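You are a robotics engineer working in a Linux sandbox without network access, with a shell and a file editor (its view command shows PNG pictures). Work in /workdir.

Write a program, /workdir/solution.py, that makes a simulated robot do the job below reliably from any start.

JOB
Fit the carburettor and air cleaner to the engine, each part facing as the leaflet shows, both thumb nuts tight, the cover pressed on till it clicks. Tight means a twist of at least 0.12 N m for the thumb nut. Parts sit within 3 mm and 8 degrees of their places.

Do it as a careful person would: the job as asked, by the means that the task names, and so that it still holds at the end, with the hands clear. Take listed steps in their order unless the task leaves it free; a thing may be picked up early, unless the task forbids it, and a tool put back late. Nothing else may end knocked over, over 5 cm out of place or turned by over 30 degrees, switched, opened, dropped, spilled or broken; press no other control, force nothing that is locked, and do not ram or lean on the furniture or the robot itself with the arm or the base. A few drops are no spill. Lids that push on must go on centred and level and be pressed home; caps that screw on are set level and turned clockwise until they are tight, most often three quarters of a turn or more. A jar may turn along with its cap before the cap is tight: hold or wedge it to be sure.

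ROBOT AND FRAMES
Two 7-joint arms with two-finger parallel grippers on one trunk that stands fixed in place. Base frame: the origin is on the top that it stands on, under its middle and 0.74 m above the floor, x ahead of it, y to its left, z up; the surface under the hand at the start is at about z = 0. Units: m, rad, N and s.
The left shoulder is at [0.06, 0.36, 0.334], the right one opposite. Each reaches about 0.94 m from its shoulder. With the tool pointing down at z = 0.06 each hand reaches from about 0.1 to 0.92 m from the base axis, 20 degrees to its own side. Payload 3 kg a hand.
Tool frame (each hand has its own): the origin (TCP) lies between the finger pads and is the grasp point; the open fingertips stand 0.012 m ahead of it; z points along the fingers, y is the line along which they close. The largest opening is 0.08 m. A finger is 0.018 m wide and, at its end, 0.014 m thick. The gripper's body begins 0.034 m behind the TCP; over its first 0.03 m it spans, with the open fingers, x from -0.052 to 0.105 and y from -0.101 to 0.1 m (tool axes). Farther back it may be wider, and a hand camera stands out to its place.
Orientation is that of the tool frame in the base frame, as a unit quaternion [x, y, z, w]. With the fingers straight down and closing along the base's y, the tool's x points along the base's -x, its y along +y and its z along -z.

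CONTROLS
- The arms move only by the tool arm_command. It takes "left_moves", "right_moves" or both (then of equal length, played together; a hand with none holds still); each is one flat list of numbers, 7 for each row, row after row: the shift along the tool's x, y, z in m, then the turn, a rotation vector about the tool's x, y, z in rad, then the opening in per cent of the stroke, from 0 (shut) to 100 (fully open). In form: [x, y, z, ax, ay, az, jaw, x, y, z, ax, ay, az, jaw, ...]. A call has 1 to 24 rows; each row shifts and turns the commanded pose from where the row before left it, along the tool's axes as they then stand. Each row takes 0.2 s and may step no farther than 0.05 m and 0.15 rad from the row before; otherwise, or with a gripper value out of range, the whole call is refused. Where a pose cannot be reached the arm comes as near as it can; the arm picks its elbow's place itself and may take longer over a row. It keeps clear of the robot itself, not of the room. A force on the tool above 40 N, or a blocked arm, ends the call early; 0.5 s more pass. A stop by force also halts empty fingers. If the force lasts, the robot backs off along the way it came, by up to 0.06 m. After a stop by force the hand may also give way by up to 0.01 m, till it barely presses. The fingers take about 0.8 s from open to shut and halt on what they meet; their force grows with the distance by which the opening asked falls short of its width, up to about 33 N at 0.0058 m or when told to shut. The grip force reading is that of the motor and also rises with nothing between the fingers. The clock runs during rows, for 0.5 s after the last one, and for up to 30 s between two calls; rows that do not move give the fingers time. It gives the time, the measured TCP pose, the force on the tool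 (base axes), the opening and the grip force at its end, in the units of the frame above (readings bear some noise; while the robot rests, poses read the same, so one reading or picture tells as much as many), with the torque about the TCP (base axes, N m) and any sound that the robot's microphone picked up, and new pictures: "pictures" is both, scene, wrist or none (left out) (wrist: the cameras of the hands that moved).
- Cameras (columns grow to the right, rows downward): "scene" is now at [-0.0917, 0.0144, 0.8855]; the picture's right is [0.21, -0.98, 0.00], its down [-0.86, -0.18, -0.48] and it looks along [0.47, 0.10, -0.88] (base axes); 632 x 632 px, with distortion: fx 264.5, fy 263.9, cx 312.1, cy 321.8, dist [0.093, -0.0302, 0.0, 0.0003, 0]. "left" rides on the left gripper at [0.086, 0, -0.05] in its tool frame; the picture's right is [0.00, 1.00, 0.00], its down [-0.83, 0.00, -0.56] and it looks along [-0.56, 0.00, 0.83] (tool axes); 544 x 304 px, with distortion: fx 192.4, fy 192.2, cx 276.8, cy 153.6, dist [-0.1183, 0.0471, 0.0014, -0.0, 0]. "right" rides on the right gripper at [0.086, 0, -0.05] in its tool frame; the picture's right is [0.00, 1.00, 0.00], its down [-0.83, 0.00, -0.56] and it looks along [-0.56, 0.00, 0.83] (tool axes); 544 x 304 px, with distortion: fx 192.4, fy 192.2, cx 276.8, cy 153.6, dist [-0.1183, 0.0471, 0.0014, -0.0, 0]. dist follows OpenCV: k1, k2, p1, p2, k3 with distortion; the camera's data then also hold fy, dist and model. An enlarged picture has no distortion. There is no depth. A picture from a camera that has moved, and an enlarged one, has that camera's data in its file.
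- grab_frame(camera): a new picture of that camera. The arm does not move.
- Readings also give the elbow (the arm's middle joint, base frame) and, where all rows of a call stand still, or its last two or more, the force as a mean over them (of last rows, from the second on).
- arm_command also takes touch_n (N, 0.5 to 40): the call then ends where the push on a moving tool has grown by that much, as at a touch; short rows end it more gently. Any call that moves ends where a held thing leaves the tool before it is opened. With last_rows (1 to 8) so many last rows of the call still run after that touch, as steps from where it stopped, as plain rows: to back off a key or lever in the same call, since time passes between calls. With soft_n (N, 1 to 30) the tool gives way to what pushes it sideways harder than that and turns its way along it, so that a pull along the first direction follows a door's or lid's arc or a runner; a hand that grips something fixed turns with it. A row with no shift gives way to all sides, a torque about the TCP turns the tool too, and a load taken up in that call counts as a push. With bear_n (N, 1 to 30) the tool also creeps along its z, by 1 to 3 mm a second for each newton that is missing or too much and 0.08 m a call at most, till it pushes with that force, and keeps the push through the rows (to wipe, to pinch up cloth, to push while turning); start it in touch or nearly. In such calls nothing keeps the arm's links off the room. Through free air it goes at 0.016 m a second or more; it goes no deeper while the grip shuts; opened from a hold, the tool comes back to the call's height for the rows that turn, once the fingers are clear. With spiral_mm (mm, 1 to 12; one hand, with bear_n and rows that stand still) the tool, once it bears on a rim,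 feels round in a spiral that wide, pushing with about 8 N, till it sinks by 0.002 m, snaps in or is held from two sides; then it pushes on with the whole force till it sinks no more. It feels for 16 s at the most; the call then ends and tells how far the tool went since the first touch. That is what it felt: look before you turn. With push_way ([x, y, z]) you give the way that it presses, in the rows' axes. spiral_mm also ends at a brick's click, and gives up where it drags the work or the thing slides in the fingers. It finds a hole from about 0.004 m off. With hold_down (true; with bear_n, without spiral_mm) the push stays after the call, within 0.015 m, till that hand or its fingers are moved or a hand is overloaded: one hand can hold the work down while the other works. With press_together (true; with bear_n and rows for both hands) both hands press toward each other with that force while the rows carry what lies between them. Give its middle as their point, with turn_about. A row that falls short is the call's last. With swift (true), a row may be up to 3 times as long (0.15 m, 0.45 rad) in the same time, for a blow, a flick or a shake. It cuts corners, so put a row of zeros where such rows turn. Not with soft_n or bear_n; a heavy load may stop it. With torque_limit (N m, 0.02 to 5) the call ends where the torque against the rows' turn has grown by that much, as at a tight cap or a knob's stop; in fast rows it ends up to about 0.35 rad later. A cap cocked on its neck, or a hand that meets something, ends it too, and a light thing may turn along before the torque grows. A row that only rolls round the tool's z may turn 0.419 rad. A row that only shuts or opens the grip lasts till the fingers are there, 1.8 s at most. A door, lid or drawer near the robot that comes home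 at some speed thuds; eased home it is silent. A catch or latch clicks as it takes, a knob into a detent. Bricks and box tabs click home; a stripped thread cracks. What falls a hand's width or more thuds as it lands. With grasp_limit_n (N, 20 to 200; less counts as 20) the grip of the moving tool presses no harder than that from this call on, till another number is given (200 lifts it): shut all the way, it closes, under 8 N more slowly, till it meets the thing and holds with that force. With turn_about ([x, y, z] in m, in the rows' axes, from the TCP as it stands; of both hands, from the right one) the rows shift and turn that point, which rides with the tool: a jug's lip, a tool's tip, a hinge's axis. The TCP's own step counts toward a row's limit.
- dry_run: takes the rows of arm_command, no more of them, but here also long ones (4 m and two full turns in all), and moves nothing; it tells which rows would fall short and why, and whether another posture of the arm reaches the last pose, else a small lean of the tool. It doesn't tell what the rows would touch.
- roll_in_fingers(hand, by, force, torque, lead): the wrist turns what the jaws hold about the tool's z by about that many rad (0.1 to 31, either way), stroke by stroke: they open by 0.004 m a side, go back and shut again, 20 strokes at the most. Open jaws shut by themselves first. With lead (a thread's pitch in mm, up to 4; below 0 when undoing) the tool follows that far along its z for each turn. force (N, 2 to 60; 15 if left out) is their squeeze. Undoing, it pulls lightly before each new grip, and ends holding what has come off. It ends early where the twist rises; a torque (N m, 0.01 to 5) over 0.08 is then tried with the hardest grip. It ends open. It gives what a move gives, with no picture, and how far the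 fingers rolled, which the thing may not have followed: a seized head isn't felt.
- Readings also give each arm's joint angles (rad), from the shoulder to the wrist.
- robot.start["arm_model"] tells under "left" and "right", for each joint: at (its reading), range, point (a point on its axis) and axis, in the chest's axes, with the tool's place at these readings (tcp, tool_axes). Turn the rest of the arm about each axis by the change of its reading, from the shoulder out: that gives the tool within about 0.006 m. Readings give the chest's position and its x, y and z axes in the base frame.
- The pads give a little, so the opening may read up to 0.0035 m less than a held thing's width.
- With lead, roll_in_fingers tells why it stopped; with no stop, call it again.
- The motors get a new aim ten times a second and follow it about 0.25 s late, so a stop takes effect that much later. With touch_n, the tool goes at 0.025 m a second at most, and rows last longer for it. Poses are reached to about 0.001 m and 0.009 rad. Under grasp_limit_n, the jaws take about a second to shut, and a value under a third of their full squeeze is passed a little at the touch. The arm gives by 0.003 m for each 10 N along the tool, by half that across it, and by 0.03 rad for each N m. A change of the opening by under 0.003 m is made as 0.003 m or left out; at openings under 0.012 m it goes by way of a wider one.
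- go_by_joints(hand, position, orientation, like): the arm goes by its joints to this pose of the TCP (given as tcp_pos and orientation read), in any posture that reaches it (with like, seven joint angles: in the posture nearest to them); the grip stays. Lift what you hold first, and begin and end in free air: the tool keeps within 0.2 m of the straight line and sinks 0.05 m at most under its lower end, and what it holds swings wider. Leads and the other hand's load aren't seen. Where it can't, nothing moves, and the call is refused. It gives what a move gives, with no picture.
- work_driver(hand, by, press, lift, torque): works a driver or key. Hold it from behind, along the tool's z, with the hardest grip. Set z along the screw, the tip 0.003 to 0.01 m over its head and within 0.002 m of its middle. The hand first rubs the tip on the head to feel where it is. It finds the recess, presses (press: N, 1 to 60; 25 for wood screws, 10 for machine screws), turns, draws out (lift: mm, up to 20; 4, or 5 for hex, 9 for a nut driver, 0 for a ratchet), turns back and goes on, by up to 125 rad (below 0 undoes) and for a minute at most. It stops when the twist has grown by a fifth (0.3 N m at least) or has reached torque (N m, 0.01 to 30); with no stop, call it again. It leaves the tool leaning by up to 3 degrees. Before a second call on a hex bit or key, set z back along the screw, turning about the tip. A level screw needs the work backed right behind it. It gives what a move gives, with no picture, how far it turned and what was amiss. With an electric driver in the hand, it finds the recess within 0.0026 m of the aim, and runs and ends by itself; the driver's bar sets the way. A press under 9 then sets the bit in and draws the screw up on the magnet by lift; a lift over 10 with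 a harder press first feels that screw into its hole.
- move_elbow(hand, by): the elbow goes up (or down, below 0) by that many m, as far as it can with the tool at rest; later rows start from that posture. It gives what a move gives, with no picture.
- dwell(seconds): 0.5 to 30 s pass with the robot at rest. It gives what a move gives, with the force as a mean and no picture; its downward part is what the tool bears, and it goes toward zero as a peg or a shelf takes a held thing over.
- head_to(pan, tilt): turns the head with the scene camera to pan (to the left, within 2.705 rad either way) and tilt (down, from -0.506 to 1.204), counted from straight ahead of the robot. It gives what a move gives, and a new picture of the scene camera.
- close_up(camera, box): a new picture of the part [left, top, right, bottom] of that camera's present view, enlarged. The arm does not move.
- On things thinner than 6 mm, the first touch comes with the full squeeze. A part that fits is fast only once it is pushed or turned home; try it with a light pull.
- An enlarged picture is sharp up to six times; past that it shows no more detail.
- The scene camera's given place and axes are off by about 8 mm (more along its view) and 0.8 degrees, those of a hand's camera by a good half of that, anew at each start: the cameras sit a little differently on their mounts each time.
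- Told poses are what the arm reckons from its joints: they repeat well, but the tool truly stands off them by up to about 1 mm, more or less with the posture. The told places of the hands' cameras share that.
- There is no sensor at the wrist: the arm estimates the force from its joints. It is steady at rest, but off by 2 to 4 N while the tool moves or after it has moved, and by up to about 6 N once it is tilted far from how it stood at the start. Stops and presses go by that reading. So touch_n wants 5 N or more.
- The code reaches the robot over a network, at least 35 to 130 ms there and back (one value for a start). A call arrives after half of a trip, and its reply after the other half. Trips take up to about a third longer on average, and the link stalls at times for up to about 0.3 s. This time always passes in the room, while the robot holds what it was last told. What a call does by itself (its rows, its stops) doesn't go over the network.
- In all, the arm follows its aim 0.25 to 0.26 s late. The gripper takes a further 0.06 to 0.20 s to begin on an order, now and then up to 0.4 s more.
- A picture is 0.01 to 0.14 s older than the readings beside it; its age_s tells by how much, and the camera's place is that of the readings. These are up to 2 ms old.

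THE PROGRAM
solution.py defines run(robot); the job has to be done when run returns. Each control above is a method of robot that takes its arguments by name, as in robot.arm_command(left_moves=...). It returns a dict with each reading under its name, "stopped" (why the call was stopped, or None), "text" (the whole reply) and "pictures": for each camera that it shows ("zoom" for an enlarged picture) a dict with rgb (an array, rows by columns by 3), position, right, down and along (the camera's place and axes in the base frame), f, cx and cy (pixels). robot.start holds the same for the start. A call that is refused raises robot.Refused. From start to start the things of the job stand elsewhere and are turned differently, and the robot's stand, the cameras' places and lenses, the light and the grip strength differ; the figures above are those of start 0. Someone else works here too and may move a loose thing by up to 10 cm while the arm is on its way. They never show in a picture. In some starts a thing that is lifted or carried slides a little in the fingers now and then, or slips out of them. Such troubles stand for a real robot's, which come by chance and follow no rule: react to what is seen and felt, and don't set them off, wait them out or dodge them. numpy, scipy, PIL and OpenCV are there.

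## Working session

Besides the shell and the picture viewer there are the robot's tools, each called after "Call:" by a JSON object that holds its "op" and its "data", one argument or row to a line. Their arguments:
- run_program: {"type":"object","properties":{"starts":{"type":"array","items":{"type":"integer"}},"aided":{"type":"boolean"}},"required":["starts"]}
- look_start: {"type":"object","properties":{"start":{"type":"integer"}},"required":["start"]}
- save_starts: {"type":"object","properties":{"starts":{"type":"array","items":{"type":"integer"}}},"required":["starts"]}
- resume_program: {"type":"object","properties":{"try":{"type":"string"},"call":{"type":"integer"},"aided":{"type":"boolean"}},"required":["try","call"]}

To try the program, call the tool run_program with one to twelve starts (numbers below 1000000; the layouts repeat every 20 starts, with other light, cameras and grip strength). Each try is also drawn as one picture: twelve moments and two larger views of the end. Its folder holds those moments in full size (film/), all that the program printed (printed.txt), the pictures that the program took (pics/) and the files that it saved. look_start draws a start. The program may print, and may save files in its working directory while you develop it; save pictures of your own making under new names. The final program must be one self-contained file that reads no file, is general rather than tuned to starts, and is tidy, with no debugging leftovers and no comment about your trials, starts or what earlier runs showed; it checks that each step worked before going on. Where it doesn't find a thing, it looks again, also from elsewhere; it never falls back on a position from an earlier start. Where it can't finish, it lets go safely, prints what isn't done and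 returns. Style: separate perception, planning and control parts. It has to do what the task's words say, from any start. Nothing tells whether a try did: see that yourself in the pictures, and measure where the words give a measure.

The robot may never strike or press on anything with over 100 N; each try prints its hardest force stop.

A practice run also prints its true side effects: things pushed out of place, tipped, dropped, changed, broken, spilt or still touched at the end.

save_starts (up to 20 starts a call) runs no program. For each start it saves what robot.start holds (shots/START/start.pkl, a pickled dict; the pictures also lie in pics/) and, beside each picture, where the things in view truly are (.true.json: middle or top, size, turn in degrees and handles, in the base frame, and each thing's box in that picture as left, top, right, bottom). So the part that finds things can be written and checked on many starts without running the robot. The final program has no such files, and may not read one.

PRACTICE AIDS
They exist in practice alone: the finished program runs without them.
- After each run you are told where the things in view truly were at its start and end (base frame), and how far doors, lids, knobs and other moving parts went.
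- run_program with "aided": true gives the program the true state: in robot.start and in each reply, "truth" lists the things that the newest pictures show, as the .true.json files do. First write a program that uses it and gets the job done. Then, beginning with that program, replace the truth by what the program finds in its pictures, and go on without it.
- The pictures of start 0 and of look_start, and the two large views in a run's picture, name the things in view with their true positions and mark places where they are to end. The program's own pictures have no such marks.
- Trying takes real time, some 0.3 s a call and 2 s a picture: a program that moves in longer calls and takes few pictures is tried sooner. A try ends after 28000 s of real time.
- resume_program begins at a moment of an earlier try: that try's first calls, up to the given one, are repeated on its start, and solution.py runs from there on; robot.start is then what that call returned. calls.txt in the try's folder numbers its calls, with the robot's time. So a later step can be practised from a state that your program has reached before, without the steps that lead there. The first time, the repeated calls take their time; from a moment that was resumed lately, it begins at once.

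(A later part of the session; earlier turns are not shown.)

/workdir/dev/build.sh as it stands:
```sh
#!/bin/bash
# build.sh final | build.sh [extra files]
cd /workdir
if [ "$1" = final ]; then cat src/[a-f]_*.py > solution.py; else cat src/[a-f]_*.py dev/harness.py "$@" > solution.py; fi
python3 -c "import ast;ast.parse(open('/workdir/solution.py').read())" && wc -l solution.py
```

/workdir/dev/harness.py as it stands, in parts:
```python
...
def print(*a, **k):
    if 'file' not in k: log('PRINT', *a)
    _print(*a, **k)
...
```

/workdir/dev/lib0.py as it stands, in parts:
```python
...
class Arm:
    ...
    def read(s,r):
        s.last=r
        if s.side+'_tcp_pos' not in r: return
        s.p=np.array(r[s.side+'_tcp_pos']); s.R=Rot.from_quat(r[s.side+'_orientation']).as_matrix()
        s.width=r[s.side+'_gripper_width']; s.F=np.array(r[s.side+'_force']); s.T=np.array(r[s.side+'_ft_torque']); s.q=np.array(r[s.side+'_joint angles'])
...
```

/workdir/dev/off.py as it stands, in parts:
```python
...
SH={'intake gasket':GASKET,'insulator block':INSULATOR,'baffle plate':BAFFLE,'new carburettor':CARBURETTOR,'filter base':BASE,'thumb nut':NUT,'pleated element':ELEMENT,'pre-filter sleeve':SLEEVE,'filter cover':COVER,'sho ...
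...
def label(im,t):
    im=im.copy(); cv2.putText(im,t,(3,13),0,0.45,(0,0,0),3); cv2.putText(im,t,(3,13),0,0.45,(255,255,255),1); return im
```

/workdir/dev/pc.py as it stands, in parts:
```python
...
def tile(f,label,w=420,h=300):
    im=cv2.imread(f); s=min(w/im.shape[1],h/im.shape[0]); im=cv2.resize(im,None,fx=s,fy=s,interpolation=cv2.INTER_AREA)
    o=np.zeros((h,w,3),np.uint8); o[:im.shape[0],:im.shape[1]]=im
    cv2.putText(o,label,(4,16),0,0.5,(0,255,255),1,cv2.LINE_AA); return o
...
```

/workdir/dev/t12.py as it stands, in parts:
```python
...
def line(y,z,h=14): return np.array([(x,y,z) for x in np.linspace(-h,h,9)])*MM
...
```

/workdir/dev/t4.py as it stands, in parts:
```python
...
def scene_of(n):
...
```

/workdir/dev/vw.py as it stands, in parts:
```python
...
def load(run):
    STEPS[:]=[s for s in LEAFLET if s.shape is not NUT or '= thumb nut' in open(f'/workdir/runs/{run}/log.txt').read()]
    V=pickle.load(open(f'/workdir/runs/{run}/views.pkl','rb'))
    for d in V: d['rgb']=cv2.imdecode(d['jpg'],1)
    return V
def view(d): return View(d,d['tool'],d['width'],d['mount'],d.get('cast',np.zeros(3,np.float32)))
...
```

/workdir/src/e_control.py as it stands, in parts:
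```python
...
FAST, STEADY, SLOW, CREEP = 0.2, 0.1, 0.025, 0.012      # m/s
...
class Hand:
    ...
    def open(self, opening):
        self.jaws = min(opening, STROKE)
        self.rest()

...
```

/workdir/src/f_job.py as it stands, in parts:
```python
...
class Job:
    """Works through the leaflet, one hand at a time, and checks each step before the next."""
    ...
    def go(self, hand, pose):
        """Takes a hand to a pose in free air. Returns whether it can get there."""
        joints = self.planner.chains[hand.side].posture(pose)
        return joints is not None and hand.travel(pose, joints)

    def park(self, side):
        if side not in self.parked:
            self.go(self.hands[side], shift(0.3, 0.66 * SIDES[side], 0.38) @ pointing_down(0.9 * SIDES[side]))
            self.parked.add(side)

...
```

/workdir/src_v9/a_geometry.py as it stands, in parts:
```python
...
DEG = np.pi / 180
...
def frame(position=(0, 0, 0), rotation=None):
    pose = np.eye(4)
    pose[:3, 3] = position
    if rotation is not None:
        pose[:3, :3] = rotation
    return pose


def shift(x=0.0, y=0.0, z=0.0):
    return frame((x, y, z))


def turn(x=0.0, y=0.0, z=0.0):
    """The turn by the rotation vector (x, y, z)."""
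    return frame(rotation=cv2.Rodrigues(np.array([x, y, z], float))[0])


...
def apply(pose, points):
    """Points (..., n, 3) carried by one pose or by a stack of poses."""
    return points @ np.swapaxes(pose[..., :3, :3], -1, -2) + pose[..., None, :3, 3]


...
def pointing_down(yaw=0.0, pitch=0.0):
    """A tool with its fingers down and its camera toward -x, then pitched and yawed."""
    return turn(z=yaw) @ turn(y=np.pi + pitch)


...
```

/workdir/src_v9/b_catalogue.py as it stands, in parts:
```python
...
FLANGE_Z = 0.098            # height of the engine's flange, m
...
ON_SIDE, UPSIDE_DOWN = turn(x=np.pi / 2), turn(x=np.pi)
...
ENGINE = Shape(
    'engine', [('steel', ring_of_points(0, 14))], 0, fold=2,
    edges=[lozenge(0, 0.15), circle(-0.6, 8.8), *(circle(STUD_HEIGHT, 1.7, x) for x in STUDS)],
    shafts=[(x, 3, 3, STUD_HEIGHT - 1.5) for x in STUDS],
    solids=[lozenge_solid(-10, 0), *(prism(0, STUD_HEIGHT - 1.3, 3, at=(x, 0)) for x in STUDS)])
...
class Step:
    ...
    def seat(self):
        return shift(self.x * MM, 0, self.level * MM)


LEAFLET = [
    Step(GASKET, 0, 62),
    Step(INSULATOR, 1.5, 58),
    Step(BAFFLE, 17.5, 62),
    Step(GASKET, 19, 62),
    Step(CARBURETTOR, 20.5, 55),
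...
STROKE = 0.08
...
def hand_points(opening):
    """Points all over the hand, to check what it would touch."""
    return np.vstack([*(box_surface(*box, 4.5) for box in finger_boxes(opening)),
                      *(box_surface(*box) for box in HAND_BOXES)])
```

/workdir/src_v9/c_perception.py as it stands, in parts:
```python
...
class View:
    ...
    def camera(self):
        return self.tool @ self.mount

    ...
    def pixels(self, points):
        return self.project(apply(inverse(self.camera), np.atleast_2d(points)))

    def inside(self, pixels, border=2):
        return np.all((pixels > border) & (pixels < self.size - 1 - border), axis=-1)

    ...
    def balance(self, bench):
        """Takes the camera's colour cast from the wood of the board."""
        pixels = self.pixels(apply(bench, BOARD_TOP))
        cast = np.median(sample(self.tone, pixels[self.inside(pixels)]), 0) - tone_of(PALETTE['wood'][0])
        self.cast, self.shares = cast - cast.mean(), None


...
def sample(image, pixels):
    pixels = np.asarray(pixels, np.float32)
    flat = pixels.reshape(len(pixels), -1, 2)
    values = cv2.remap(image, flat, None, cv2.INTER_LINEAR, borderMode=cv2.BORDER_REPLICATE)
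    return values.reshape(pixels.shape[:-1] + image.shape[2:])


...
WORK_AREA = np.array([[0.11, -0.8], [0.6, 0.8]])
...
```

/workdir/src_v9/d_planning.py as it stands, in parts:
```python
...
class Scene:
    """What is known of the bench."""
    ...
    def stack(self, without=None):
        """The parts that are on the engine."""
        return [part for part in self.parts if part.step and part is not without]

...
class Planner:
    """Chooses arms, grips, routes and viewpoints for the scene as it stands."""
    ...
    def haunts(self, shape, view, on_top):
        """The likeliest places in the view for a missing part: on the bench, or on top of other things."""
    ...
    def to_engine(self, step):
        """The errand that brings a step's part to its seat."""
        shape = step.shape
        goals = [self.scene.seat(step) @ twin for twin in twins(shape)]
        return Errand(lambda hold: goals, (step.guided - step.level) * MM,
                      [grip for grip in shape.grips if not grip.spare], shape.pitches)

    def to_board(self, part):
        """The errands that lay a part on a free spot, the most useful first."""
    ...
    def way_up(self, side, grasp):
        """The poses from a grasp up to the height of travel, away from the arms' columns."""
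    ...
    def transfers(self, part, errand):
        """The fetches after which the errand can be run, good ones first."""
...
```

View /workdir/pics/a.png

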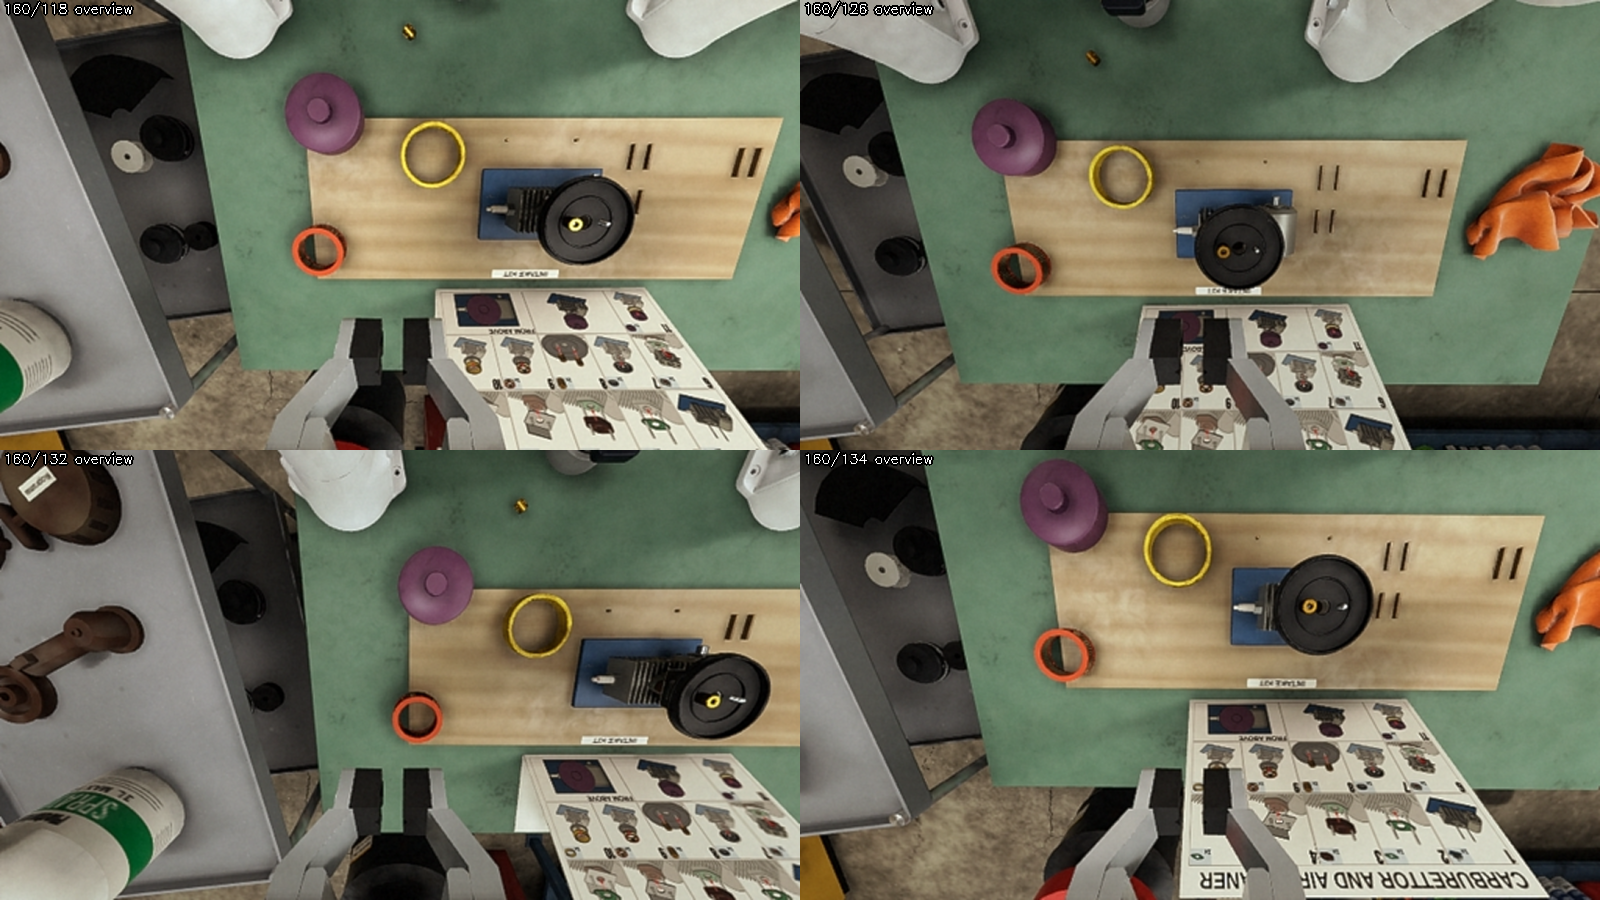

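```bash
cd /workdir && sed -n 1,135p src/c_perception.py; grep -n "def colour_spots" -A32 src/c_perception.py; cat dev/off.py
```

```text
# =============================================================================
# Perception
# =============================================================================

class View:
    """An undistorted picture of a hand camera, with the hand's state when it was taken."""

    def __init__(self, picture, tool, opening, mount, cast):
        self.rgb = picture['rgb']
        self.focal, self.centre = picture['f'], np.array([picture['cx'], picture['cy']])
        self.size = np.array(self.rgb.shape[1::-1])
        self.tool, self.mount, self.cast = tool, mount, cast
        self.gripper = ([block(*box) for box in (*finger_boxes(opening), HOUSING)], tool)
        self.tone = cv2.GaussianBlur(tone_of(self.rgb), (0, 0), 0.9)
        self.shares = None

    @property
    def camera(self):
        return self.tool @ self.mount

    def project(self, points):
        """Pixels of points that are given in the camera's frame."""
        return points[..., :2] / np.maximum(points[..., 2:], 0.01) * self.focal + self.centre

    def pixels(self, points):
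        return self.project(apply(inverse(self.camera), np.atleast_2d(points)))

    def inside(self, pixels, border=2):
        return np.all((pixels > border) & (pixels < self.size - 1 - border), axis=-1)

    def pixel_size(self, point):
        return apply(inverse(self.camera), np.atleast_2d(point))[0, 2] / self.focal

    def hides(self, point):
        """Whether the gripper stands between the camera and the point."""
        point = apply(inverse(self.tool), np.atleast_2d(point))
        sight = self.mount[:3, 3] - point
        return runs_into(self.gripper[0], point, sight / np.linalg.norm(sight), 3 * MM, 20)[0]

    def colour_share(self, colour):
        """For each pixel, how surely it has this colour of the palette rather than another."""
        if self.shares is None:
            self.shares = colour_shares(self.tone - self.cast)
        return self.shares[colour]

    def balance(self, bench):
        """Takes the camera's colour cast from the wood of the board."""
        pixels = self.pixels(apply(bench, BOARD_TOP))
        cast = np.median(sample(self.tone, pixels[self.inside(pixels)]), 0) - tone_of(PALETTE['wood'][0])
        self.cast, self.shares = cast - cast.mean(), None


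def tone_of(rgb):
    """Colours on a logarithmic scale, where light and colour cast are mere offsets."""
    return np.log(np.asarray(rgb, np.float32) + 25)


def sample(image, pixels):
    pixels = np.asarray(pixels, np.float32)
    flat = pixels.reshape(len(pixels), -1, 2)
    values = cv2.remap(image, flat, None, cv2.INTER_LINEAR, borderMode=cv2.BORDER_REPLICATE)
    return values.reshape(pixels.shape[:-1] + image.shape[2:])


def colour_shares(tone):
    """Softly sorts the pixels into the palette, by hue far more than by brightness."""
    axes = np.array([[12, -12, 0], [4.5, 4.5, -9], [0.9, 0.9, 0.9]], np.float32).T
    names, shades = zip(*((name, shade) for name in PALETTE for shade in PALETTE[name]))
    shades = tone_of(shades) @ axes
    score = (tone.reshape(-1, 3) @ axes) @ shades.T - 0.5 * (shades ** 2).sum(1)
    score = np.exp(np.maximum(score - score.max(1, keepdims=True), -30))
    score /= score.sum(1, keepdims=True)
    return {name: score[:, np.array(names) == name].sum(1).reshape(tone.shape[:2]) for name in PALETTE}


def visible_edges(shape, pose, view, screens=(), thorough=True):
    """The shape's edges and the limbs of its shafts, as far as the camera can see them.

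    Screens are other bodies that may hide it, each as its solids and its pose.
    """
    eye = (inverse(pose) @ view.camera)[:3, 3]
    edges = [shape.edges]
    for x, radius, low, high in np.reshape(shape.shafts, (-1, 4)) * MM:
        spread = np.arccos(min(radius / np.hypot(eye[0] - x, eye[1]), 1))
        for angle in np.arctan2(eye[1], eye[0] - x) + np.array([spread, -spread]):
            edges += [(x + radius * np.cos(angle), radius * np.sin(angle), z, 0, 0, 1, 0)
                      for z in np.arange(low, high, 2 * MM)]
    edges = np.vstack(edges)
    sight = eye - edges[:, :3]
    sight /= np.linalg.norm(sight, axis=1, keepdims=True)
    seen = ~runs_into(shape.solids, edges[:, :3], sight, -0.25 * MM, 20 if thorough else 3)
    seen &= (np.abs((sight * edges[:, 3:6]).sum(1)) < 0.96) & (edges[:, 6] * sight[:, 2] >= 0)
    edges, sight = edges[seen], sight[seen]
    # Where the side of a sheet shows, its outline is the edge of the far face.
    edges[:, 2] -= edges[:, 6] * (edges[:, 4] * sight[:, 0] > edges[:, 3] * sight[:, 1])
    for solids, place in (view.gripper, *screens) if thorough else ():
        relative = inverse(place) @ pose
        clear = ~runs_into(solids, apply(relative, edges[:, :3]), sight @ relative[:3, :3].T, 0.4 * MM, 14)
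        edges, sight = edges[clear], sight[clear]
    return edges


def project_edges(view, relative, edges):
    """Pixels and image normals of edges, for a pose relative to the camera."""
    pixels = view.project(apply(relative, edges[:, :3]))
    along = view.project(apply(relative, edges[:, :3] + 0.1 * MM * edges[:, 3:6])) - pixels
    along /= np.linalg.norm(along, axis=1, keepdims=True) + 1e-12
    return pixels, along[:, ::-1] * [1, -1]


def nearest_edges(view, pixels, normals, reach):
    """How far along each normal the picture has a clear edge, and whether it has one."""
    offsets = np.arange(-np.ceil(reach) - 2, np.ceil(reach) + 2.1, 0.5)
    spots = pixels[:, None] + offsets[:, None] * normals[:, None]
    sideways = normals[:, None, ::-1] * [1.5, -1.5]
    profile = sum(sample(view.tone, spots + k * sideways) for k in (-1, 0, 1)) / 3
    slope = np.linalg.norm(profile[:, 3:] - profile[:, :-3], axis=2) / 1.5
    before, here, after = slope[:, :-2], slope[:, 1:-1], slope[:, 2:]
    offsets = offsets[1:-4] + 0.75
    peak = (here >= before) & (here > after) & (here > 0.022)
    merit = peak * here / (here + 0.08) * np.exp(-0.5 * (offsets / (0.6 * reach)) ** 2)
    best = (np.arange(len(pixels)), merit.argmax(1))
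    bend = np.minimum(before[best] - 2 * here[best] + after[best], -1e-9)
    offset = offsets[best[1]] + np.clip(0.25 * (before[best] - after[best]) / bend, -0.25, 0.25)
    return offset, peak[best] & view.inside(pixels + offset[:, None] * normals)


@dataclass
class Sighting:
    """A pose of a shape, and how well the pictures agree with it."""
    shape: Shape
    pose: np.ndarray
    support: float = 0.0    # share of the edges that the views bear out
270:def colour_spots(view, colour, radius, height, wall=1.0):
271-    """Points at a height where the view shows a disc or ring of the colour, the clearest first."""
272-    camera, cell = view.camera, max(radius / 8, 1.5 * MM)
273-    corners = np.array([[0, 0], [1, 0], [0, 1], [1, 1]]) * view.size
274-    rays = np.c_[(corners - view.centre) / view.focal, np.ones(4)] @ camera[:3, :3].T
275-    ground = camera[:2, 3] + rays[:, :2] * (camera[2, 3] - height) / np.maximum(-rays[:, 2:], 0.3)
276-    low, high = np.maximum(ground.min(0), WORK_AREA[0]), np.minimum(ground.max(0), WORK_AREA[1])
277-    if np.any(high - low < 2 * cell):
278-        return []
279-    grid = np.stack(np.meshgrid(*map(np.arange, low, high, (cell, cell)), [height], indexing='ij'), -1)[:, :, 0]
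280-    pixels = view.pixels(grid)
281-    patch = sample(view.colour_share(colour), pixels) * view.inside(pixels).astype(np.float32)
282-    size = radius / cell
283-    offsets = np.arange(-int(1.7 * size), int(1.7 * size) + 1)
284-    distance = np.hypot(*np.meshgrid(offsets, offsets))
285-    disc, rim = distance <= size, (distance > 1.2 * size) & (distance <= 1.7 * size)
286-    ring = disc & (distance >= size - wall / cell)
287-    response = cv2.filter2D(patch, -1, ring / ring.sum() - rim / rim.sum(), borderType=cv2.BORDER_CONSTANT)
288-    peaks = (response == cv2.dilate(response, disc.astype(np.uint8))) & (response > 0.06)
289-    return list(grid[peaks][np.argsort(-response[peaks])])
290-
291-
292-def likely_spots(view, shape, level):
293-    """Where the view shows something of the shape's colour and size, if it lies at this level."""
294-    spots = colour_spots(view, shape.colours[0][0], shape.radius + 1 * MM,
295-                         level + max(shape.height / 2, 8 * MM), shape.solids[0][7] + 8 * MM)
296-    return [spot for spot in spots if abs(spot[1] - view.camera[1, 3]) < 0.33 and not view.hides(spot)]
297-
298-
299-def postures(shape, middle):
300-    """The ways in which the shape may lie with its middle at a point."""
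301-    yaws = np.arange(0, 2 * np.pi / shape.fold, 12 * DEG) if shape.fold else [0.0]
302-    turns = [turn(z=yaw) for yaw in yaws]
import pickle,sys,time,glob
exec(''.join(open(f'/workdir/src/{n}.py').read() for n in('a_geometry','b_catalogue','c_perception','d_planning')))
np.set_printoptions(precision=2,suppress=True,linewidth=170)
SH={'intake gasket':GASKET,'insulator block':INSULATOR,'baffle plate':BAFFLE,'new carburettor':CARBURETTOR,'filter base':BASE,'thumb nut':NUT,'pleated element':ELEMENT,'pre-filter sleeve':SLEEVE,'filter cover':COVER,'short engine':ENGINE}
def mk(z,mount=None): return View(z,frame(z['p'],z['R']),z['width'],CAMERA_MOUNT if mount is None else mount,np.zeros(3,np.float32))
def overlay(view,shape,pose,up=2,screens=()):
    im=cv2.resize(view.rgb,None,fx=up,fy=up,interpolation=cv2.INTER_CUBIC)
    e=visible_edges(shape,pose,view,screens); px,n=project_edges(view,inverse(view.camera)@pose,e)
    pixel=view.pixel_size(pose[:3,3]); off,f=nearest_edges(view,px,n,max(0.7e-3/pixel,1.5)); g=max(1,.35e-3/pixel)
    for p,o,k in zip(px,off,f): cv2.circle(im,tuple(np.round(((p+.5)*up-.5)*16).astype(int)),20,(0,255,255) if k and abs(o)<1.3*g else (255,0,255),-1,cv2.LINE_AA,4)
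    return im,(px+.5)*up
def crop(im,px,size=300,pad=0.12):
    lo,hi=px.min(0),px.max(0); c=(lo+hi)/2; h=max(hi-lo)*(.5+pad); s=size/2/h
    return cv2.warpAffine(im,np.array([[s,0,size/2-s*c[0]],[0,s,size/2-s*c[1]]]),(size,size),flags=cv2.INTER_AREA)
def tile(ims,cols,name='pics/a.png'):
    ims=list(ims)
    while len(ims)%cols: ims.append(ims[0]*0)
    cv2.imwrite('/workdir/'+name,np.vstack([np.hstack(ims[k:k+cols]) for k in range(0,len(ims),cols)])[...,::-1])
def label(im,t):
    im=im.copy(); cv2.putText(im,t,(3,13),0,0.45,(0,0,0),3); cv2.putText(im,t,(3,13),0,0.45,(255,255,255),1); return im
```

```bash
cd /workdir && grep -n "WORK_AREA\|^PALETTE" -A0 src/*.py; grep -n "^PALETTE" -A18 src/b_catalogue.py; cat dev/vw.py | head -30; grep -n "^def identify" -A32 src/c_perception.py
```

```text
src/b_catalogue.py:260:PALETTE = {
--
src/c_perception.py:267:WORK_AREA = np.array([[0.11, -0.8], [0.6, 0.8]])
--
src/c_perception.py:276:    low, high = np.maximum(ground.min(0), WORK_AREA[0]), np.minimum(ground.max(0), WORK_AREA[1])
260:PALETTE = {
261-    'wood': [(157, 133, 95)], 'mat': [(79, 98, 78)], 'blue': [(51, 62, 80)], 'mint': [(80, 130, 86)],
262-    'brown': [(85, 45, 30)], 'steel': [(170, 165, 152)], 'black': [(42, 38, 35)], 'purple': [(100, 61, 79)],
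263-    'yellow': [(203, 174, 42), (170, 128, 38), (100, 68, 16)], 'orange': [(195, 75, 40)], 'red': [(195, 50, 41)],
264-}
265-
266-# The hand, in its tool frame.
267-CAMERA_MOUNT = frame((0.0862, 0, -0.0505), (turn(y=-34.16 * DEG) @ turn(z=np.pi / 2))[:3, :3])
268-FINGERTIP = 0.012
269-STROKE = 0.08
270-HOUSING = ((-19, 19), (-102, 102), (-59, -34))      # the part of the gripper that the camera sees
271-HAND_BOXES = [                                      # x, y, z and the spacing of points on them
272-    ((-17, 17), (-48, 48), (-59, -34), 4),          # between the fingers
273-    ((-19, 19), (48, 102), (-59, -34), 13), ((-19, 19), (-102, -48), (-59, -34), 13),
274-    ((-22, 22), (-102, 102), (-110, -59), 11),
275-    ((-52, -30), (-35, 35), (-85, -43), 12),        # connector
276-    ((22, 75), (-15, 15), (-83, -60), 15),          # camera bracket
277-    ((75, 108), (-15, 15), (-83, -47), 12),         # camera
278-    ((-50, 50), (-50, 90), (-230, -110), 25)]       # wrist
# vw.py RUN cols idx... : views with their fitted models
exec(open('/workdir/dev/off.py').read())
BY={s.name:s for s in SH.values()}
STEPS=list(LEAFLET)
def load(run):
    STEPS[:]=[s for s in LEAFLET if s.shape is not NUT or '= thumb nut' in open(f'/workdir/runs/{run}/log.txt').read()]
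    V=pickle.load(open(f'/workdir/runs/{run}/views.pkl','rb'))
    for d in V: d['rgb']=cv2.imdecode(d['jpg'],1)
    return V
def view(d): return View(d,d['tool'],d['width'],d['mount'],d.get('cast',np.zeros(3,np.float32)))
def panel(d,t,size=400,plain=False):
    v=view(d)
    if d['fits'] and not plain:
        name,pose,sup,col,scr=d['fits'][-1]; im,_=overlay(v,BY[name] if name in BY else assembly(tuple(STEPS[:name])),pose,2,scr); t+=' %s %.2f %.2f'%(name,sup,col)
    else: im=cv2.resize(v.rgb,None,fx=2,fy=2,interpolation=cv2.INTER_CUBIC)
    out=cv2.resize(im,(size,size*9//16),interpolation=cv2.INTER_AREA)
    return label(out,t+' '+d['tag'])
if __name__=='__main__':
    cols=int(sys.argv[1]); ims=[]
    for a in sys.argv[2:]:
        if '_' in a: V=load(a); run=a.split('start')[1]
        else: ims.append(panel(V[int(a.rstrip('p'))],f'{run}/{a}',min(1600//cols,800),a.endswith('p')))
    tile(ims,cols)
349:def identify(shape, view, middle, slack, screens=()):
350-    """Looks for the shape, lying any way, near a point."""
351-    sighting = match(shape, view, postures(shape, middle), slack, screens=screens, tries=4)
352-    if shape.radius > 20 * MM and sighting.support < 0.95 and sighting.colour > 0.3:
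353-        sighting = better(sighting, match(shape, view, leanings(shape, sighting.pose), slack / 2, screens=screens))
354-    if shape.fold and sighting.support < 0.95:
355-        spun = [sighting.pose @ turn(z=yaw) for yaw in np.arange(0, 2 * np.pi / shape.fold, 4 * DEG)]
356-        sighting = better(sighting, match(shape, view, spun, 4 * MM, screens=screens))
357-    return settle(shape, [view], sighting, screens)
358-
359-
360-def track(shape, view, pose, slack, screens=()):
361-    """Looks for the shape near a pose, and failing that lying any way around there."""
362-    sighting = settle(shape, [view], match(shape, view, [pose], slack, screens=screens), screens)
363-    if sighting.support < 0.85:
364-        other = identify(shape, view, apply(pose, shape.middle[None])[0], 2 * slack, screens)
365-        if other.colour > 0.15:
366-            sighting = better(sighting, other, 0.02)
367-    return replace(sighting, pose=nearest_twin(shape, sighting.pose, pose))
368-
369-
370-def lift_onto_bench(shape, view, pose, bench):
371-    """The pose drawn toward the camera till the part is no longer sunk in the bench."""
372-    sight = view.camera[:3, 3] - pose[:3, 3]
373-    sunk = -clearance(BENCH, apply(inverse(bench) @ pose, shape.hull)).min()
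374-    return frame(sight / sight[2] * max(sunk, 0)) @ pose
375-
376-
377-def face_engine(view, flange):
378-    """The flange's pose with x toward the spark plug, where the stand lies bare."""
379-    poses = [flange @ twin for twin in twins(ENGINE)]
380-    return max(poses, key=lambda pose: sample(view.colour_share('blue'),
381-                                              view.pixels(apply(pose, BARE_STAND))).mean())
```

```bash
cd /workdir && cat > dev/t40.py <<'E'
exec(open('/workdir/dev/vw.py').read().split("if __name__")[0])
V=load('032_start160'); ims=[]
for i in (124,126,132,150):
    v=view(V[i]); xs=np.arange(0.3,-0.15,-0.001); ys=np.arange(0.35,-0.35,-0.001)
    g=np.stack(np.meshgrid(xs,ys,[0.0],indexing='ij'),-1)[:,:,0]; px=v.pixels(g)
    im=(sample(v.rgb,px)*v.inside(px)[...,None]).astype(np.uint8)
    for x in np.arange(-0.1,0.31,0.05): cv2.line(im,(0,int((0.3-x)*1000)),(700,int((0.3-x)*1000)),(255,255,0) if abs(x)<1e-6 else (90,90,200),1)
    for y in np.arange(-0.3,0.31,0.05): cv2.line(im,(int((0.35-y)*1000),0),(int((0.35-y)*1000),450),(255,255,0) if abs(y)<1e-6 else (90,90,200),1)
    ims.append(label(im,'%d eye %s'%(i,v.camera[:3,3])))
tile(ims,2)
E
python3 dev/t40.py
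```

```text
(no output)
```

View /workdir/pics/a.png

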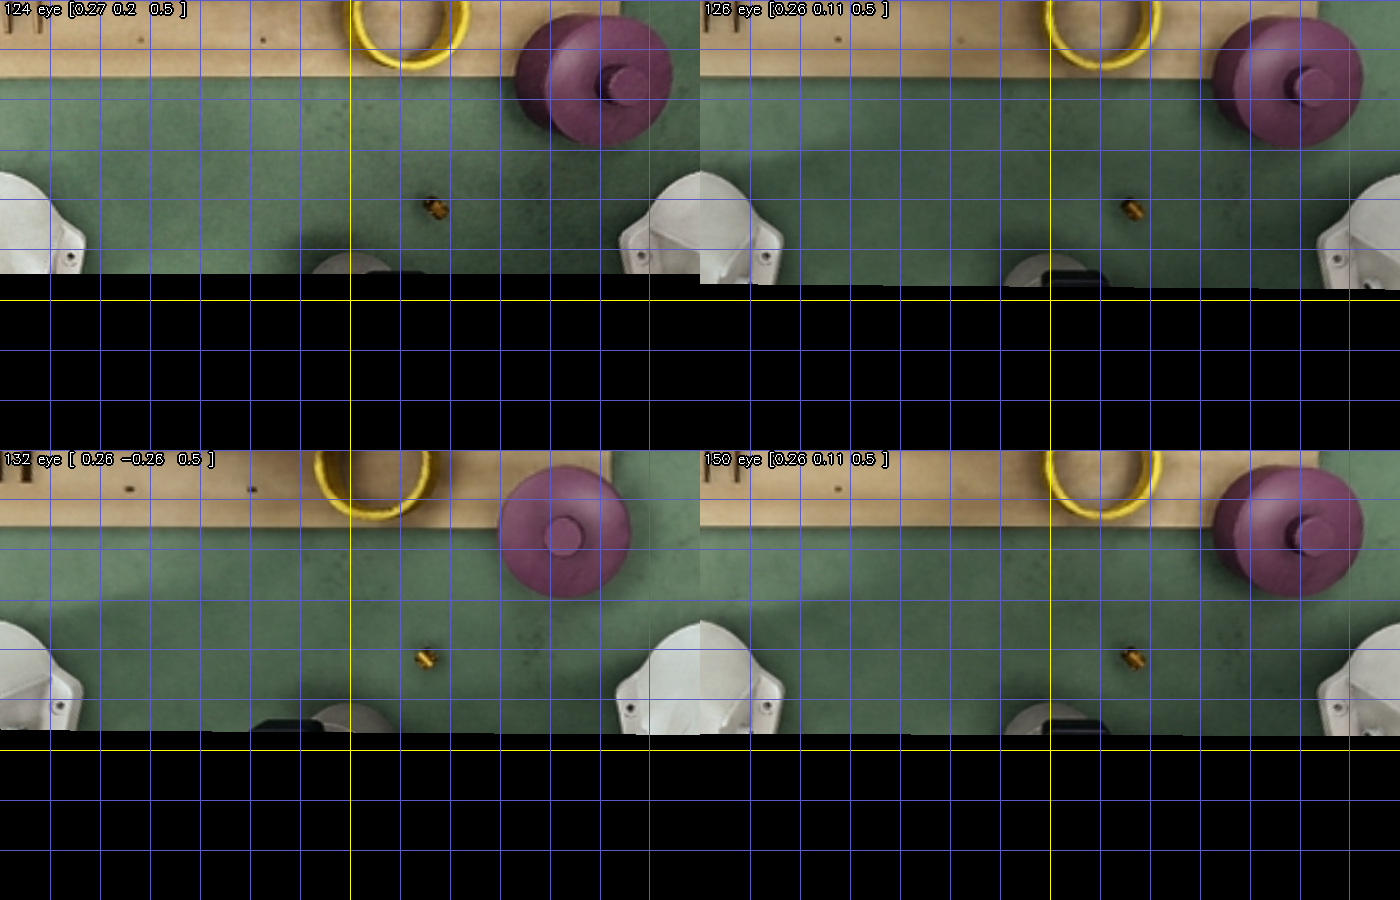

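```bash
cd /workdir && cat dev/t25.py | head -40; cat > dev/t41.py <<'E'
exec(open('/workdir/dev/vw.py').read().split("if __name__")[0])
import os, collections
start = pickle.load(open(sorted(glob.glob('/workdir/shots/*/start.pkl'))[0], 'rb'))
res = collections.Counter()
for d in sorted(glob.glob('/workdir/runs/029_start*') + glob.glob('/workdir/runs/032_start*') + glob.glob('/workdir/runs/028_start*')):
    V = load(os.path.basename(d)); n = 0
    for i, z in enumerate(V):
        if z['tag'] != 'overview' or i < 3 or not z['truth']: continue
        eng = [t for t in z['truth'] if t['name'] == 'short engine']
        if not eng: continue
        n += 1
        if n > 4: break
        sc = Scene(); sc.engine = sc.bench = frame((0.375, eng[0]['centre'][1] - 0.005, FLANGE_Z)) @ turn(z=-np.pi / 2); pl = Planner(start, sc)
        v = view(z); v.balance(sc.bench)
        for name, shape in SH.items():
            T = [np.array(t['centre']) for t in z['truth'] if t['name'] == name and t['centre'][2] < 0.06 and abs(t['centre'][1] - v.camera[1, 3]) < 0.32]
            if shape is ENGINE or not T: continue
            r = []
            for x0 in (0.11, 0.06):
                WORK_AREA[0, 0] = x0; S = pl.haunts(shape, v, False)
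                r.append(tuple(next((k for k, s in enumerate(S) if np.linalg.norm((s - t)[:2]) < 0.008 + shape.radius / 2), -1) for t in T) + (len(S),))
            res[name, 'n'] += 1
            if r[0][:-1] != r[1][:-1]: print(d[-8:], i, name, r, T[0])
            res[name, 'more'] += r[1][-1] - r[0][-1]
print(dict(res))
E
timeout 560 python3 dev/t41.py
```

```text
import sys
sys.argv, args = sys.argv[:1], sys.argv[1:]
__name__='x'
exec(open('/workdir/dev/t4.py').read())
rng=np.random.default_rng(int(args[0]))
for it in range(int(args[1])):
    n=int(rng.integers(19)); k=int(rng.choice([0,1,2,4,4,5,6,6,8,9,10]))
    sc=scene_of(n); pl=Planner(pickle.load(open(f'shots/{n}/start.pkl','rb')),sc)
    for step,part in list(zip(LEAFLET,sc.parts))[:k]: part.pose=sc.seat(step); part.step=step
    part,step=sc.parts[k],LEAFLET[k]; sh=part.shape
    for _ in range(1000):
        x,y=rng.uniform(-.2,.2),rng.uniform(-.14,.14)
        R=turn(z=rng.uniform(0,6.28))@(ON_SIDE if sh is NUT and rng.random()<.8 else np.eye(4))
        p=sc.engine@shift(x,y,-.088+.0005-apply(R,sh.hull)[:,2].min())@R
        near=least_clearance([(ENGINE_BODY,sc.engine)],apply(p,sh.hull),.05)
        if least_clearance(sc.bodies(part)[1:],apply(p,sh.hull))>0.0005 and near<0.03: break
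    else: continue
    part.pose=p; t0=time.time(); res='NONE'
    for kind,errand in enumerate([pl.to_engine(step)]+pl.to_board(part)):
        f=next(pl.transfers(part,errand),None)
        if f: res='kind %d ang %d roll %d'%(kind,f.grip.angle,f.grip.roll); break
    print('%-18s L%d at %4.0f %4.0f gap %2.0f yaw %4.0f tilt %3.0f %4.1fs'%(sh.name,n,x*1000,y*1000,near*1000,heading(inverse(sc.engine)@p)/DEG,tilt(p)/DEG,time.time()-t0),res,flush=True)
start145 27 intake gasket [(0, 1, 2), (1, 0, 2)] [0.29 0.07 0.02]
start146 42 insulator block [(-1, 4), (0, 4)] [0.09 0.22 0.01]
start160 124 thumb nut [(-1, 4), (0, 4)] [ 0.1  -0.08  0.01]
{('intake gasket', 'n'): 47, ('intake gasket', 'more'): 0, ('insulator block', 'n'): 45, ('insulator block', 'more'): -1, ('baffle plate', 'n'): 47, ('baffle plate', 'more'): 2, ('new carburettor', 'n'): 52, ('new carburettor', 'more'): 0, ('thumb nut', 'n'): 54, ('thumb nut', 'more'): 0, ('filter base', 'n'): 5, ('filter base', 'more'): 0, ('pre-filter sleeve', 'n'): 6, ('pre-filter sleeve', 'more'): -3}
```

```bash
cd /workdir && sed -i 's/WORK_AREA = np.array(\[\[0.11, -0.8\]/WORK_AREA = np.array([[0.05, -0.8]/' src/c_perception.py && grep -n "WORK_AREA =" -B1 src/c_perception.py && cat > dev/t42.py <<'E'
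import sys
sys.argv, args = sys.argv[:1], sys.argv[1:]
__name__='x'
exec(open('/workdir/dev/t4.py').read())
rng=np.random.default_rng(1)
for x,y,yaw in [(0.097,-0.079,-46)]+[(rng.uniform(.05,.12),rng.uniform(-.25,.25),rng.uniform(0,360)) for _ in range(11)]:
    n=0; k=7
    sc=scene_of(n); pl=Planner(pickle.load(open(f'shots/{n}/start.pkl','rb')),sc)
    for step,part in list(zip(LEAFLET,sc.parts))[:k]: part.pose=sc.seat(step); part.step=step
    part,step=sc.parts[k],LEAFLET[k]; sh=part.shape
    R=turn(z=yaw*DEG)@ON_SIDE
    part.pose=shift(x,y,.0005-apply(R,sh.hull)[:,2].min())@R; t0=time.time(); res='NONE'
    for kind,errand in enumerate([pl.to_engine(step)]+pl.to_board(part)):
        F=[f for f,_ in zip(pl.transfers(part,errand),range(6))]
        if F:
            gap=[min(np.hypot(*apply(p,hand_points(f.grip.opening))[:,:2].T).min() for p in pl.way_up(f.side,part.pose@f.hold)) for f in F]
            res='kind %d %s trunk gaps %s'%(kind,F[0].side,np.round(np.array(gap)*1000)); break
    print('%s at %4.0f %4.0f yaw %4.0f %4.1fs'%(sh.name,x*1000,y*1000,yaw,time.time()-t0),res,flush=True)
E
timeout 500 python3 dev/t42.py; ls runs/032_start160/film | head -3
```

```text
266-
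267:WORK_AREA = np.array([[0.05, -0.8], [0.6, 0.8]])
thumb nut at   97  -79 yaw  -46  8.4s kind 2 left trunk gaps [13.  4.  5. 11. 13.  4.]
thumb nut at   86  225 yaw   52  1.0s kind 1 left trunk gaps [106.]
thumb nut at  116  -94 yaw  152  4.9s kind 1 left trunk gaps [45. 45.]
thumb nut at  108  -45 yaw  198  5.5s kind 1 left trunk gaps [2.]
thumb nut at   52  127 yaw  194  7.9s kind 3 right trunk gaps [17. 34.  1.  7.  2. 18.]
thumb nut at   73  144 yaw  109  7.8s kind 3 right trunk gaps [ 5. 20. 15. 15.  2. 14.]
thumb nut at   82 -183 yaw  145  4.8s kind 2 left trunk gaps [36. 42. 38. 36. 42. 38.]
thumb nut at   64 -119 yaw  270  2.9s kind 1 left trunk gaps [ 5. 17. 17. 11. 17. 17.]
thumb nut at   70   -7 yaw  353  4.9s kind 1 left trunk gaps [15. 15.]
thumb nut at  117  112 yaw  195  9.7s kind 3 right trunk gaps [50. 53. 43. 38. 39. 40.]
thumb nut at   69 -170 yaw  349  4.3s kind 3 left trunk gaps [38. 29. 15. 40.  2.  2.]
thumb nut at   86 -192 yaw  224  3.2s kind 1 left trunk gaps [5. 5.]
00_0s.png
01_23s.png
02_61s.png
```

View /workdir/runs/032_start160/film.png

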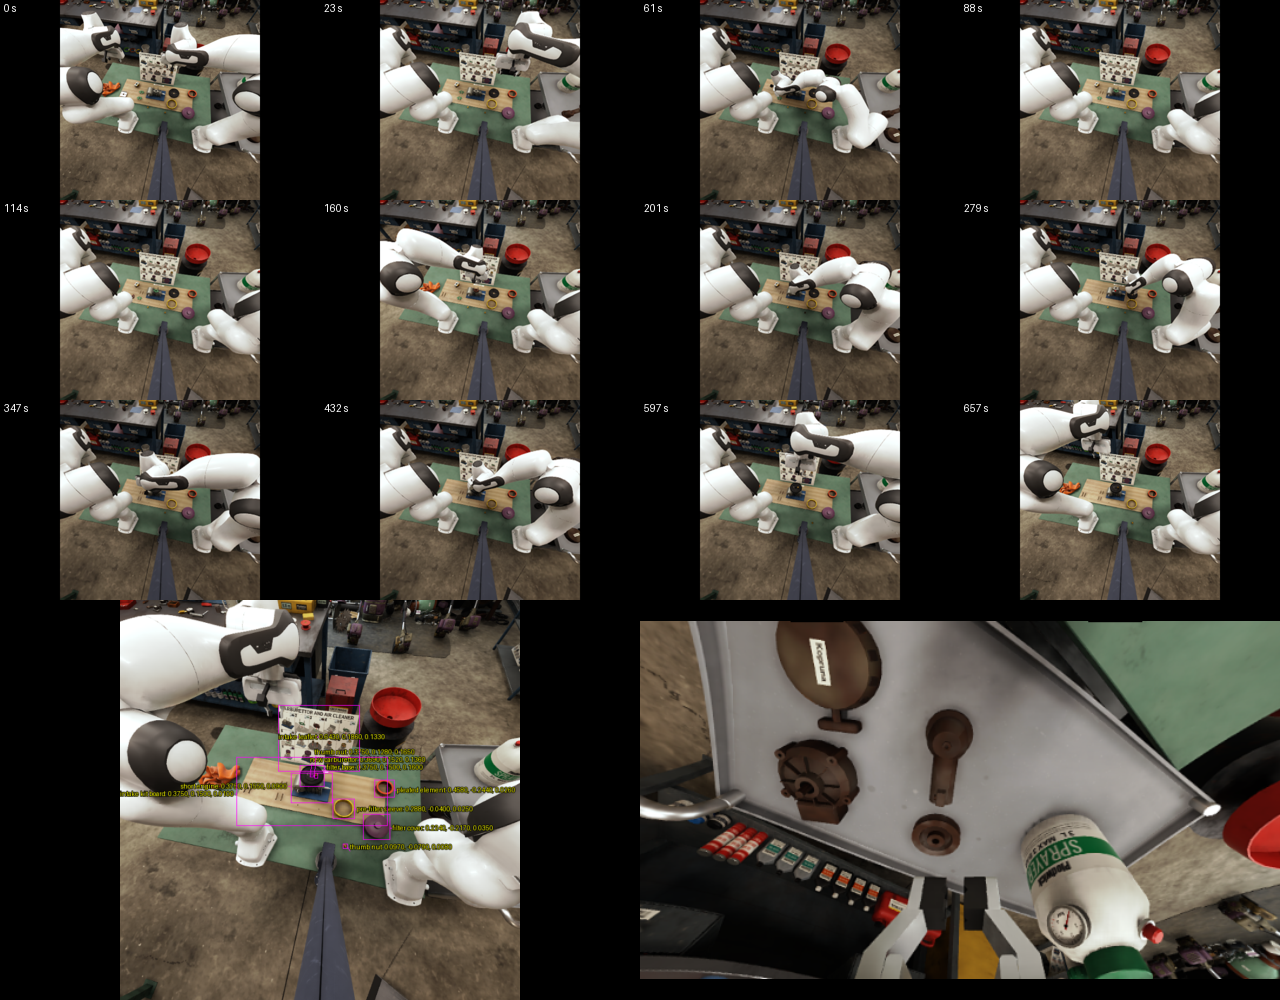

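```bash
cd /workdir && cat > dev/x15.py <<'E'
def _run(robot):
    job = Job(robot); job.park('left'); h = job.hands['right']
    for z, yaw, y in ((0.3, 0, -0.03), (0.3, 180, -0.03), (0.3, 90, -0.03), (0.02, 0, -0.03), (0.02, 180, -0.03), (0.02, 90, -0.03), (0.02, 0, -0.1)):
        if not job.go(h, shift(0.24, y, 0.3) @ pointing_down(yaw * DEG)): print(z, yaw, 'no'); continue
        last = None
        for x in np.arange(0.22, -0.02, -0.01):
            p = shift(x, y, z) @ pointing_down(yaw * DEG)
            rows = np.array(h.rows([shift(0.24, y, z) @ pointing_down(yaw * DEG), p], FAST)); rows[:, 6] *= 100 / STROKE
            t = robot.r.dry_run(right_moves=rows.ravel().tolist())['text']
            if 'every row is in reach' not in t: break
            last = p
        print(z, yaw, y, 'x %.2f' % x, last is not None and 'gap %.0f' % (np.hypot(*apply(last, hand_points(h.jaws))[:, :2].T).min() * 1000), t[:130].replace('\n', ' '))
E
dev/build.sh dev/x15.py
```

```text
2026 solution.py
```

Call:
{"op": "run_program", "data": {
  "starts": [0],
  "aided": true
}}

```text
start 0: the program ran to its end; ended at 43 s after 122 calls; force stops 0; side effects: none; picture: runs/037_start0/film.png
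truly, at the start (base frame, m): intake gasket middle [0.29, 0.325, 0.02], turned -90.0 degrees; baffle plate middle [0.299, 0.515, 0.031], turned -90.0 degrees; intake gasket middle [0.37, 0.325, 0.02], turned -90.0 degrees; new carburettor middle [0.456, 0.409, 0.027], turned 158.0 degrees; filter base middle [0.437, -0.045, 0.017], turned -90.0 degrees; pleated element middle [0.458, -0.244, 0.026], turned -144.0 degrees; pre-filter sleeve middle [0.288, -0.04, 0.025], turned -90.0 degrees; thumb nut middle [0.206, 0.206, 0.008], turned -90.0 degrees; thumb nut middle [0.185, 0.012, 0.009], turned -80.0 degrees; filter cover middle [0.224, -0.217, 0.035], turned 141.0 degrees; intake leaflet middle [0.643, 0.186, 0.133], turned -89.0 degrees; short engine middle [0.375, 0.155, 0.09], turned -90.0 degrees; intake kit board middle [0.375, 0.15, 0.01], turned -90.0 degrees; towel middle [0.338, 0.704, 0.022], its own corners [[0.307, 0.786, 0.003], [0.23, 0.709, 0.008], [0.449, 0.648, 0.003], [0.395, 0.774, 0.021]], 25% lying open
truly, at the end (base frame, m): intake gasket middle [0.29, 0.325, 0.02], turned -90.0 degrees; baffle plate middle [0.299, 0.515, 0.031], turned -90.0 degrees; intake gasket middle [0.37, 0.325, 0.02], turned -90.0 degrees; new carburettor middle [0.456, 0.409, 0.027], turned 158.0 degrees; filter base middle [0.437, -0.045, 0.017], turned -90.0 degrees; pleated element middle [0.458, -0.244, 0.026], turned -144.0 degrees; pre-filter sleeve middle [0.288, -0.04, 0.025], turned -90.0 degrees; thumb nut middle [0.206, 0.206, 0.008], turned -90.0 degrees; thumb nut middle [0.185, 0.012, 0.009], turned -80.0 degrees; filter cover middle [0.224, -0.217, 0.035], turned 141.0 degrees; towel middle [0.338, 0.704, 0.022], its own corners [[0.307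, 0.786, 0.003], [0.23, 0.709, 0.008], [0.449, 0.648, 0.003], [0.395, 0.774, 0.021]], 25% lying open; short engine middle [0.375, 0.155, 0.09], turned -90.0 degrees; intake kit board middle [0.375, 0.15, 0.01], turned -90.0 degrees
0.3 0 -0.03 x 0.05 gap 14 right hand would fall short: row 6 (row 6: the arm would meet the robot's body; short by 0.007 m and 0.0 rad; no clear posture rea
0.3 180 -0.03 x -0.00 gap 2 right hand would fall short: row 7 (row 7: the arm would meet the robot's body; short by 0.011 m and 0.0 rad; no clear posture rea
0.3 90 -0.03 x 0.05 gap 8 right hand would fall short: row 6 (row 6: the arm would meet the robot's body; short by 0.008 m and 0.0 rad; no clear posture rea
0.02 0 -0.03 x 0.13 gap 35 right hand would fall short: row 10 (row 10: the arm would meet the robot's body; short by 0.008 m and 0.0 rad; no clear posture r
0.02 180 -0.03 x 0.08 gap 38 right hand would fall short: row 12 (row 12: the arm would meet the robot's body; short by 0.004 m and 0.0 rad; no clear posture r
0.02 90 -0.03 x 0.12 gap 29 right hand would fall short: row 10 (row 10: the arm would meet the robot's body; short by 0.01 m and 0.0 rad; no clear posture re
0.02 0 -0.1 x 0.04 gap 10 right hand would fall short: row 12 (row 12: the arm would meet the robot's body; short by 0.013 m and 0.0 rad; no clear posture r
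```

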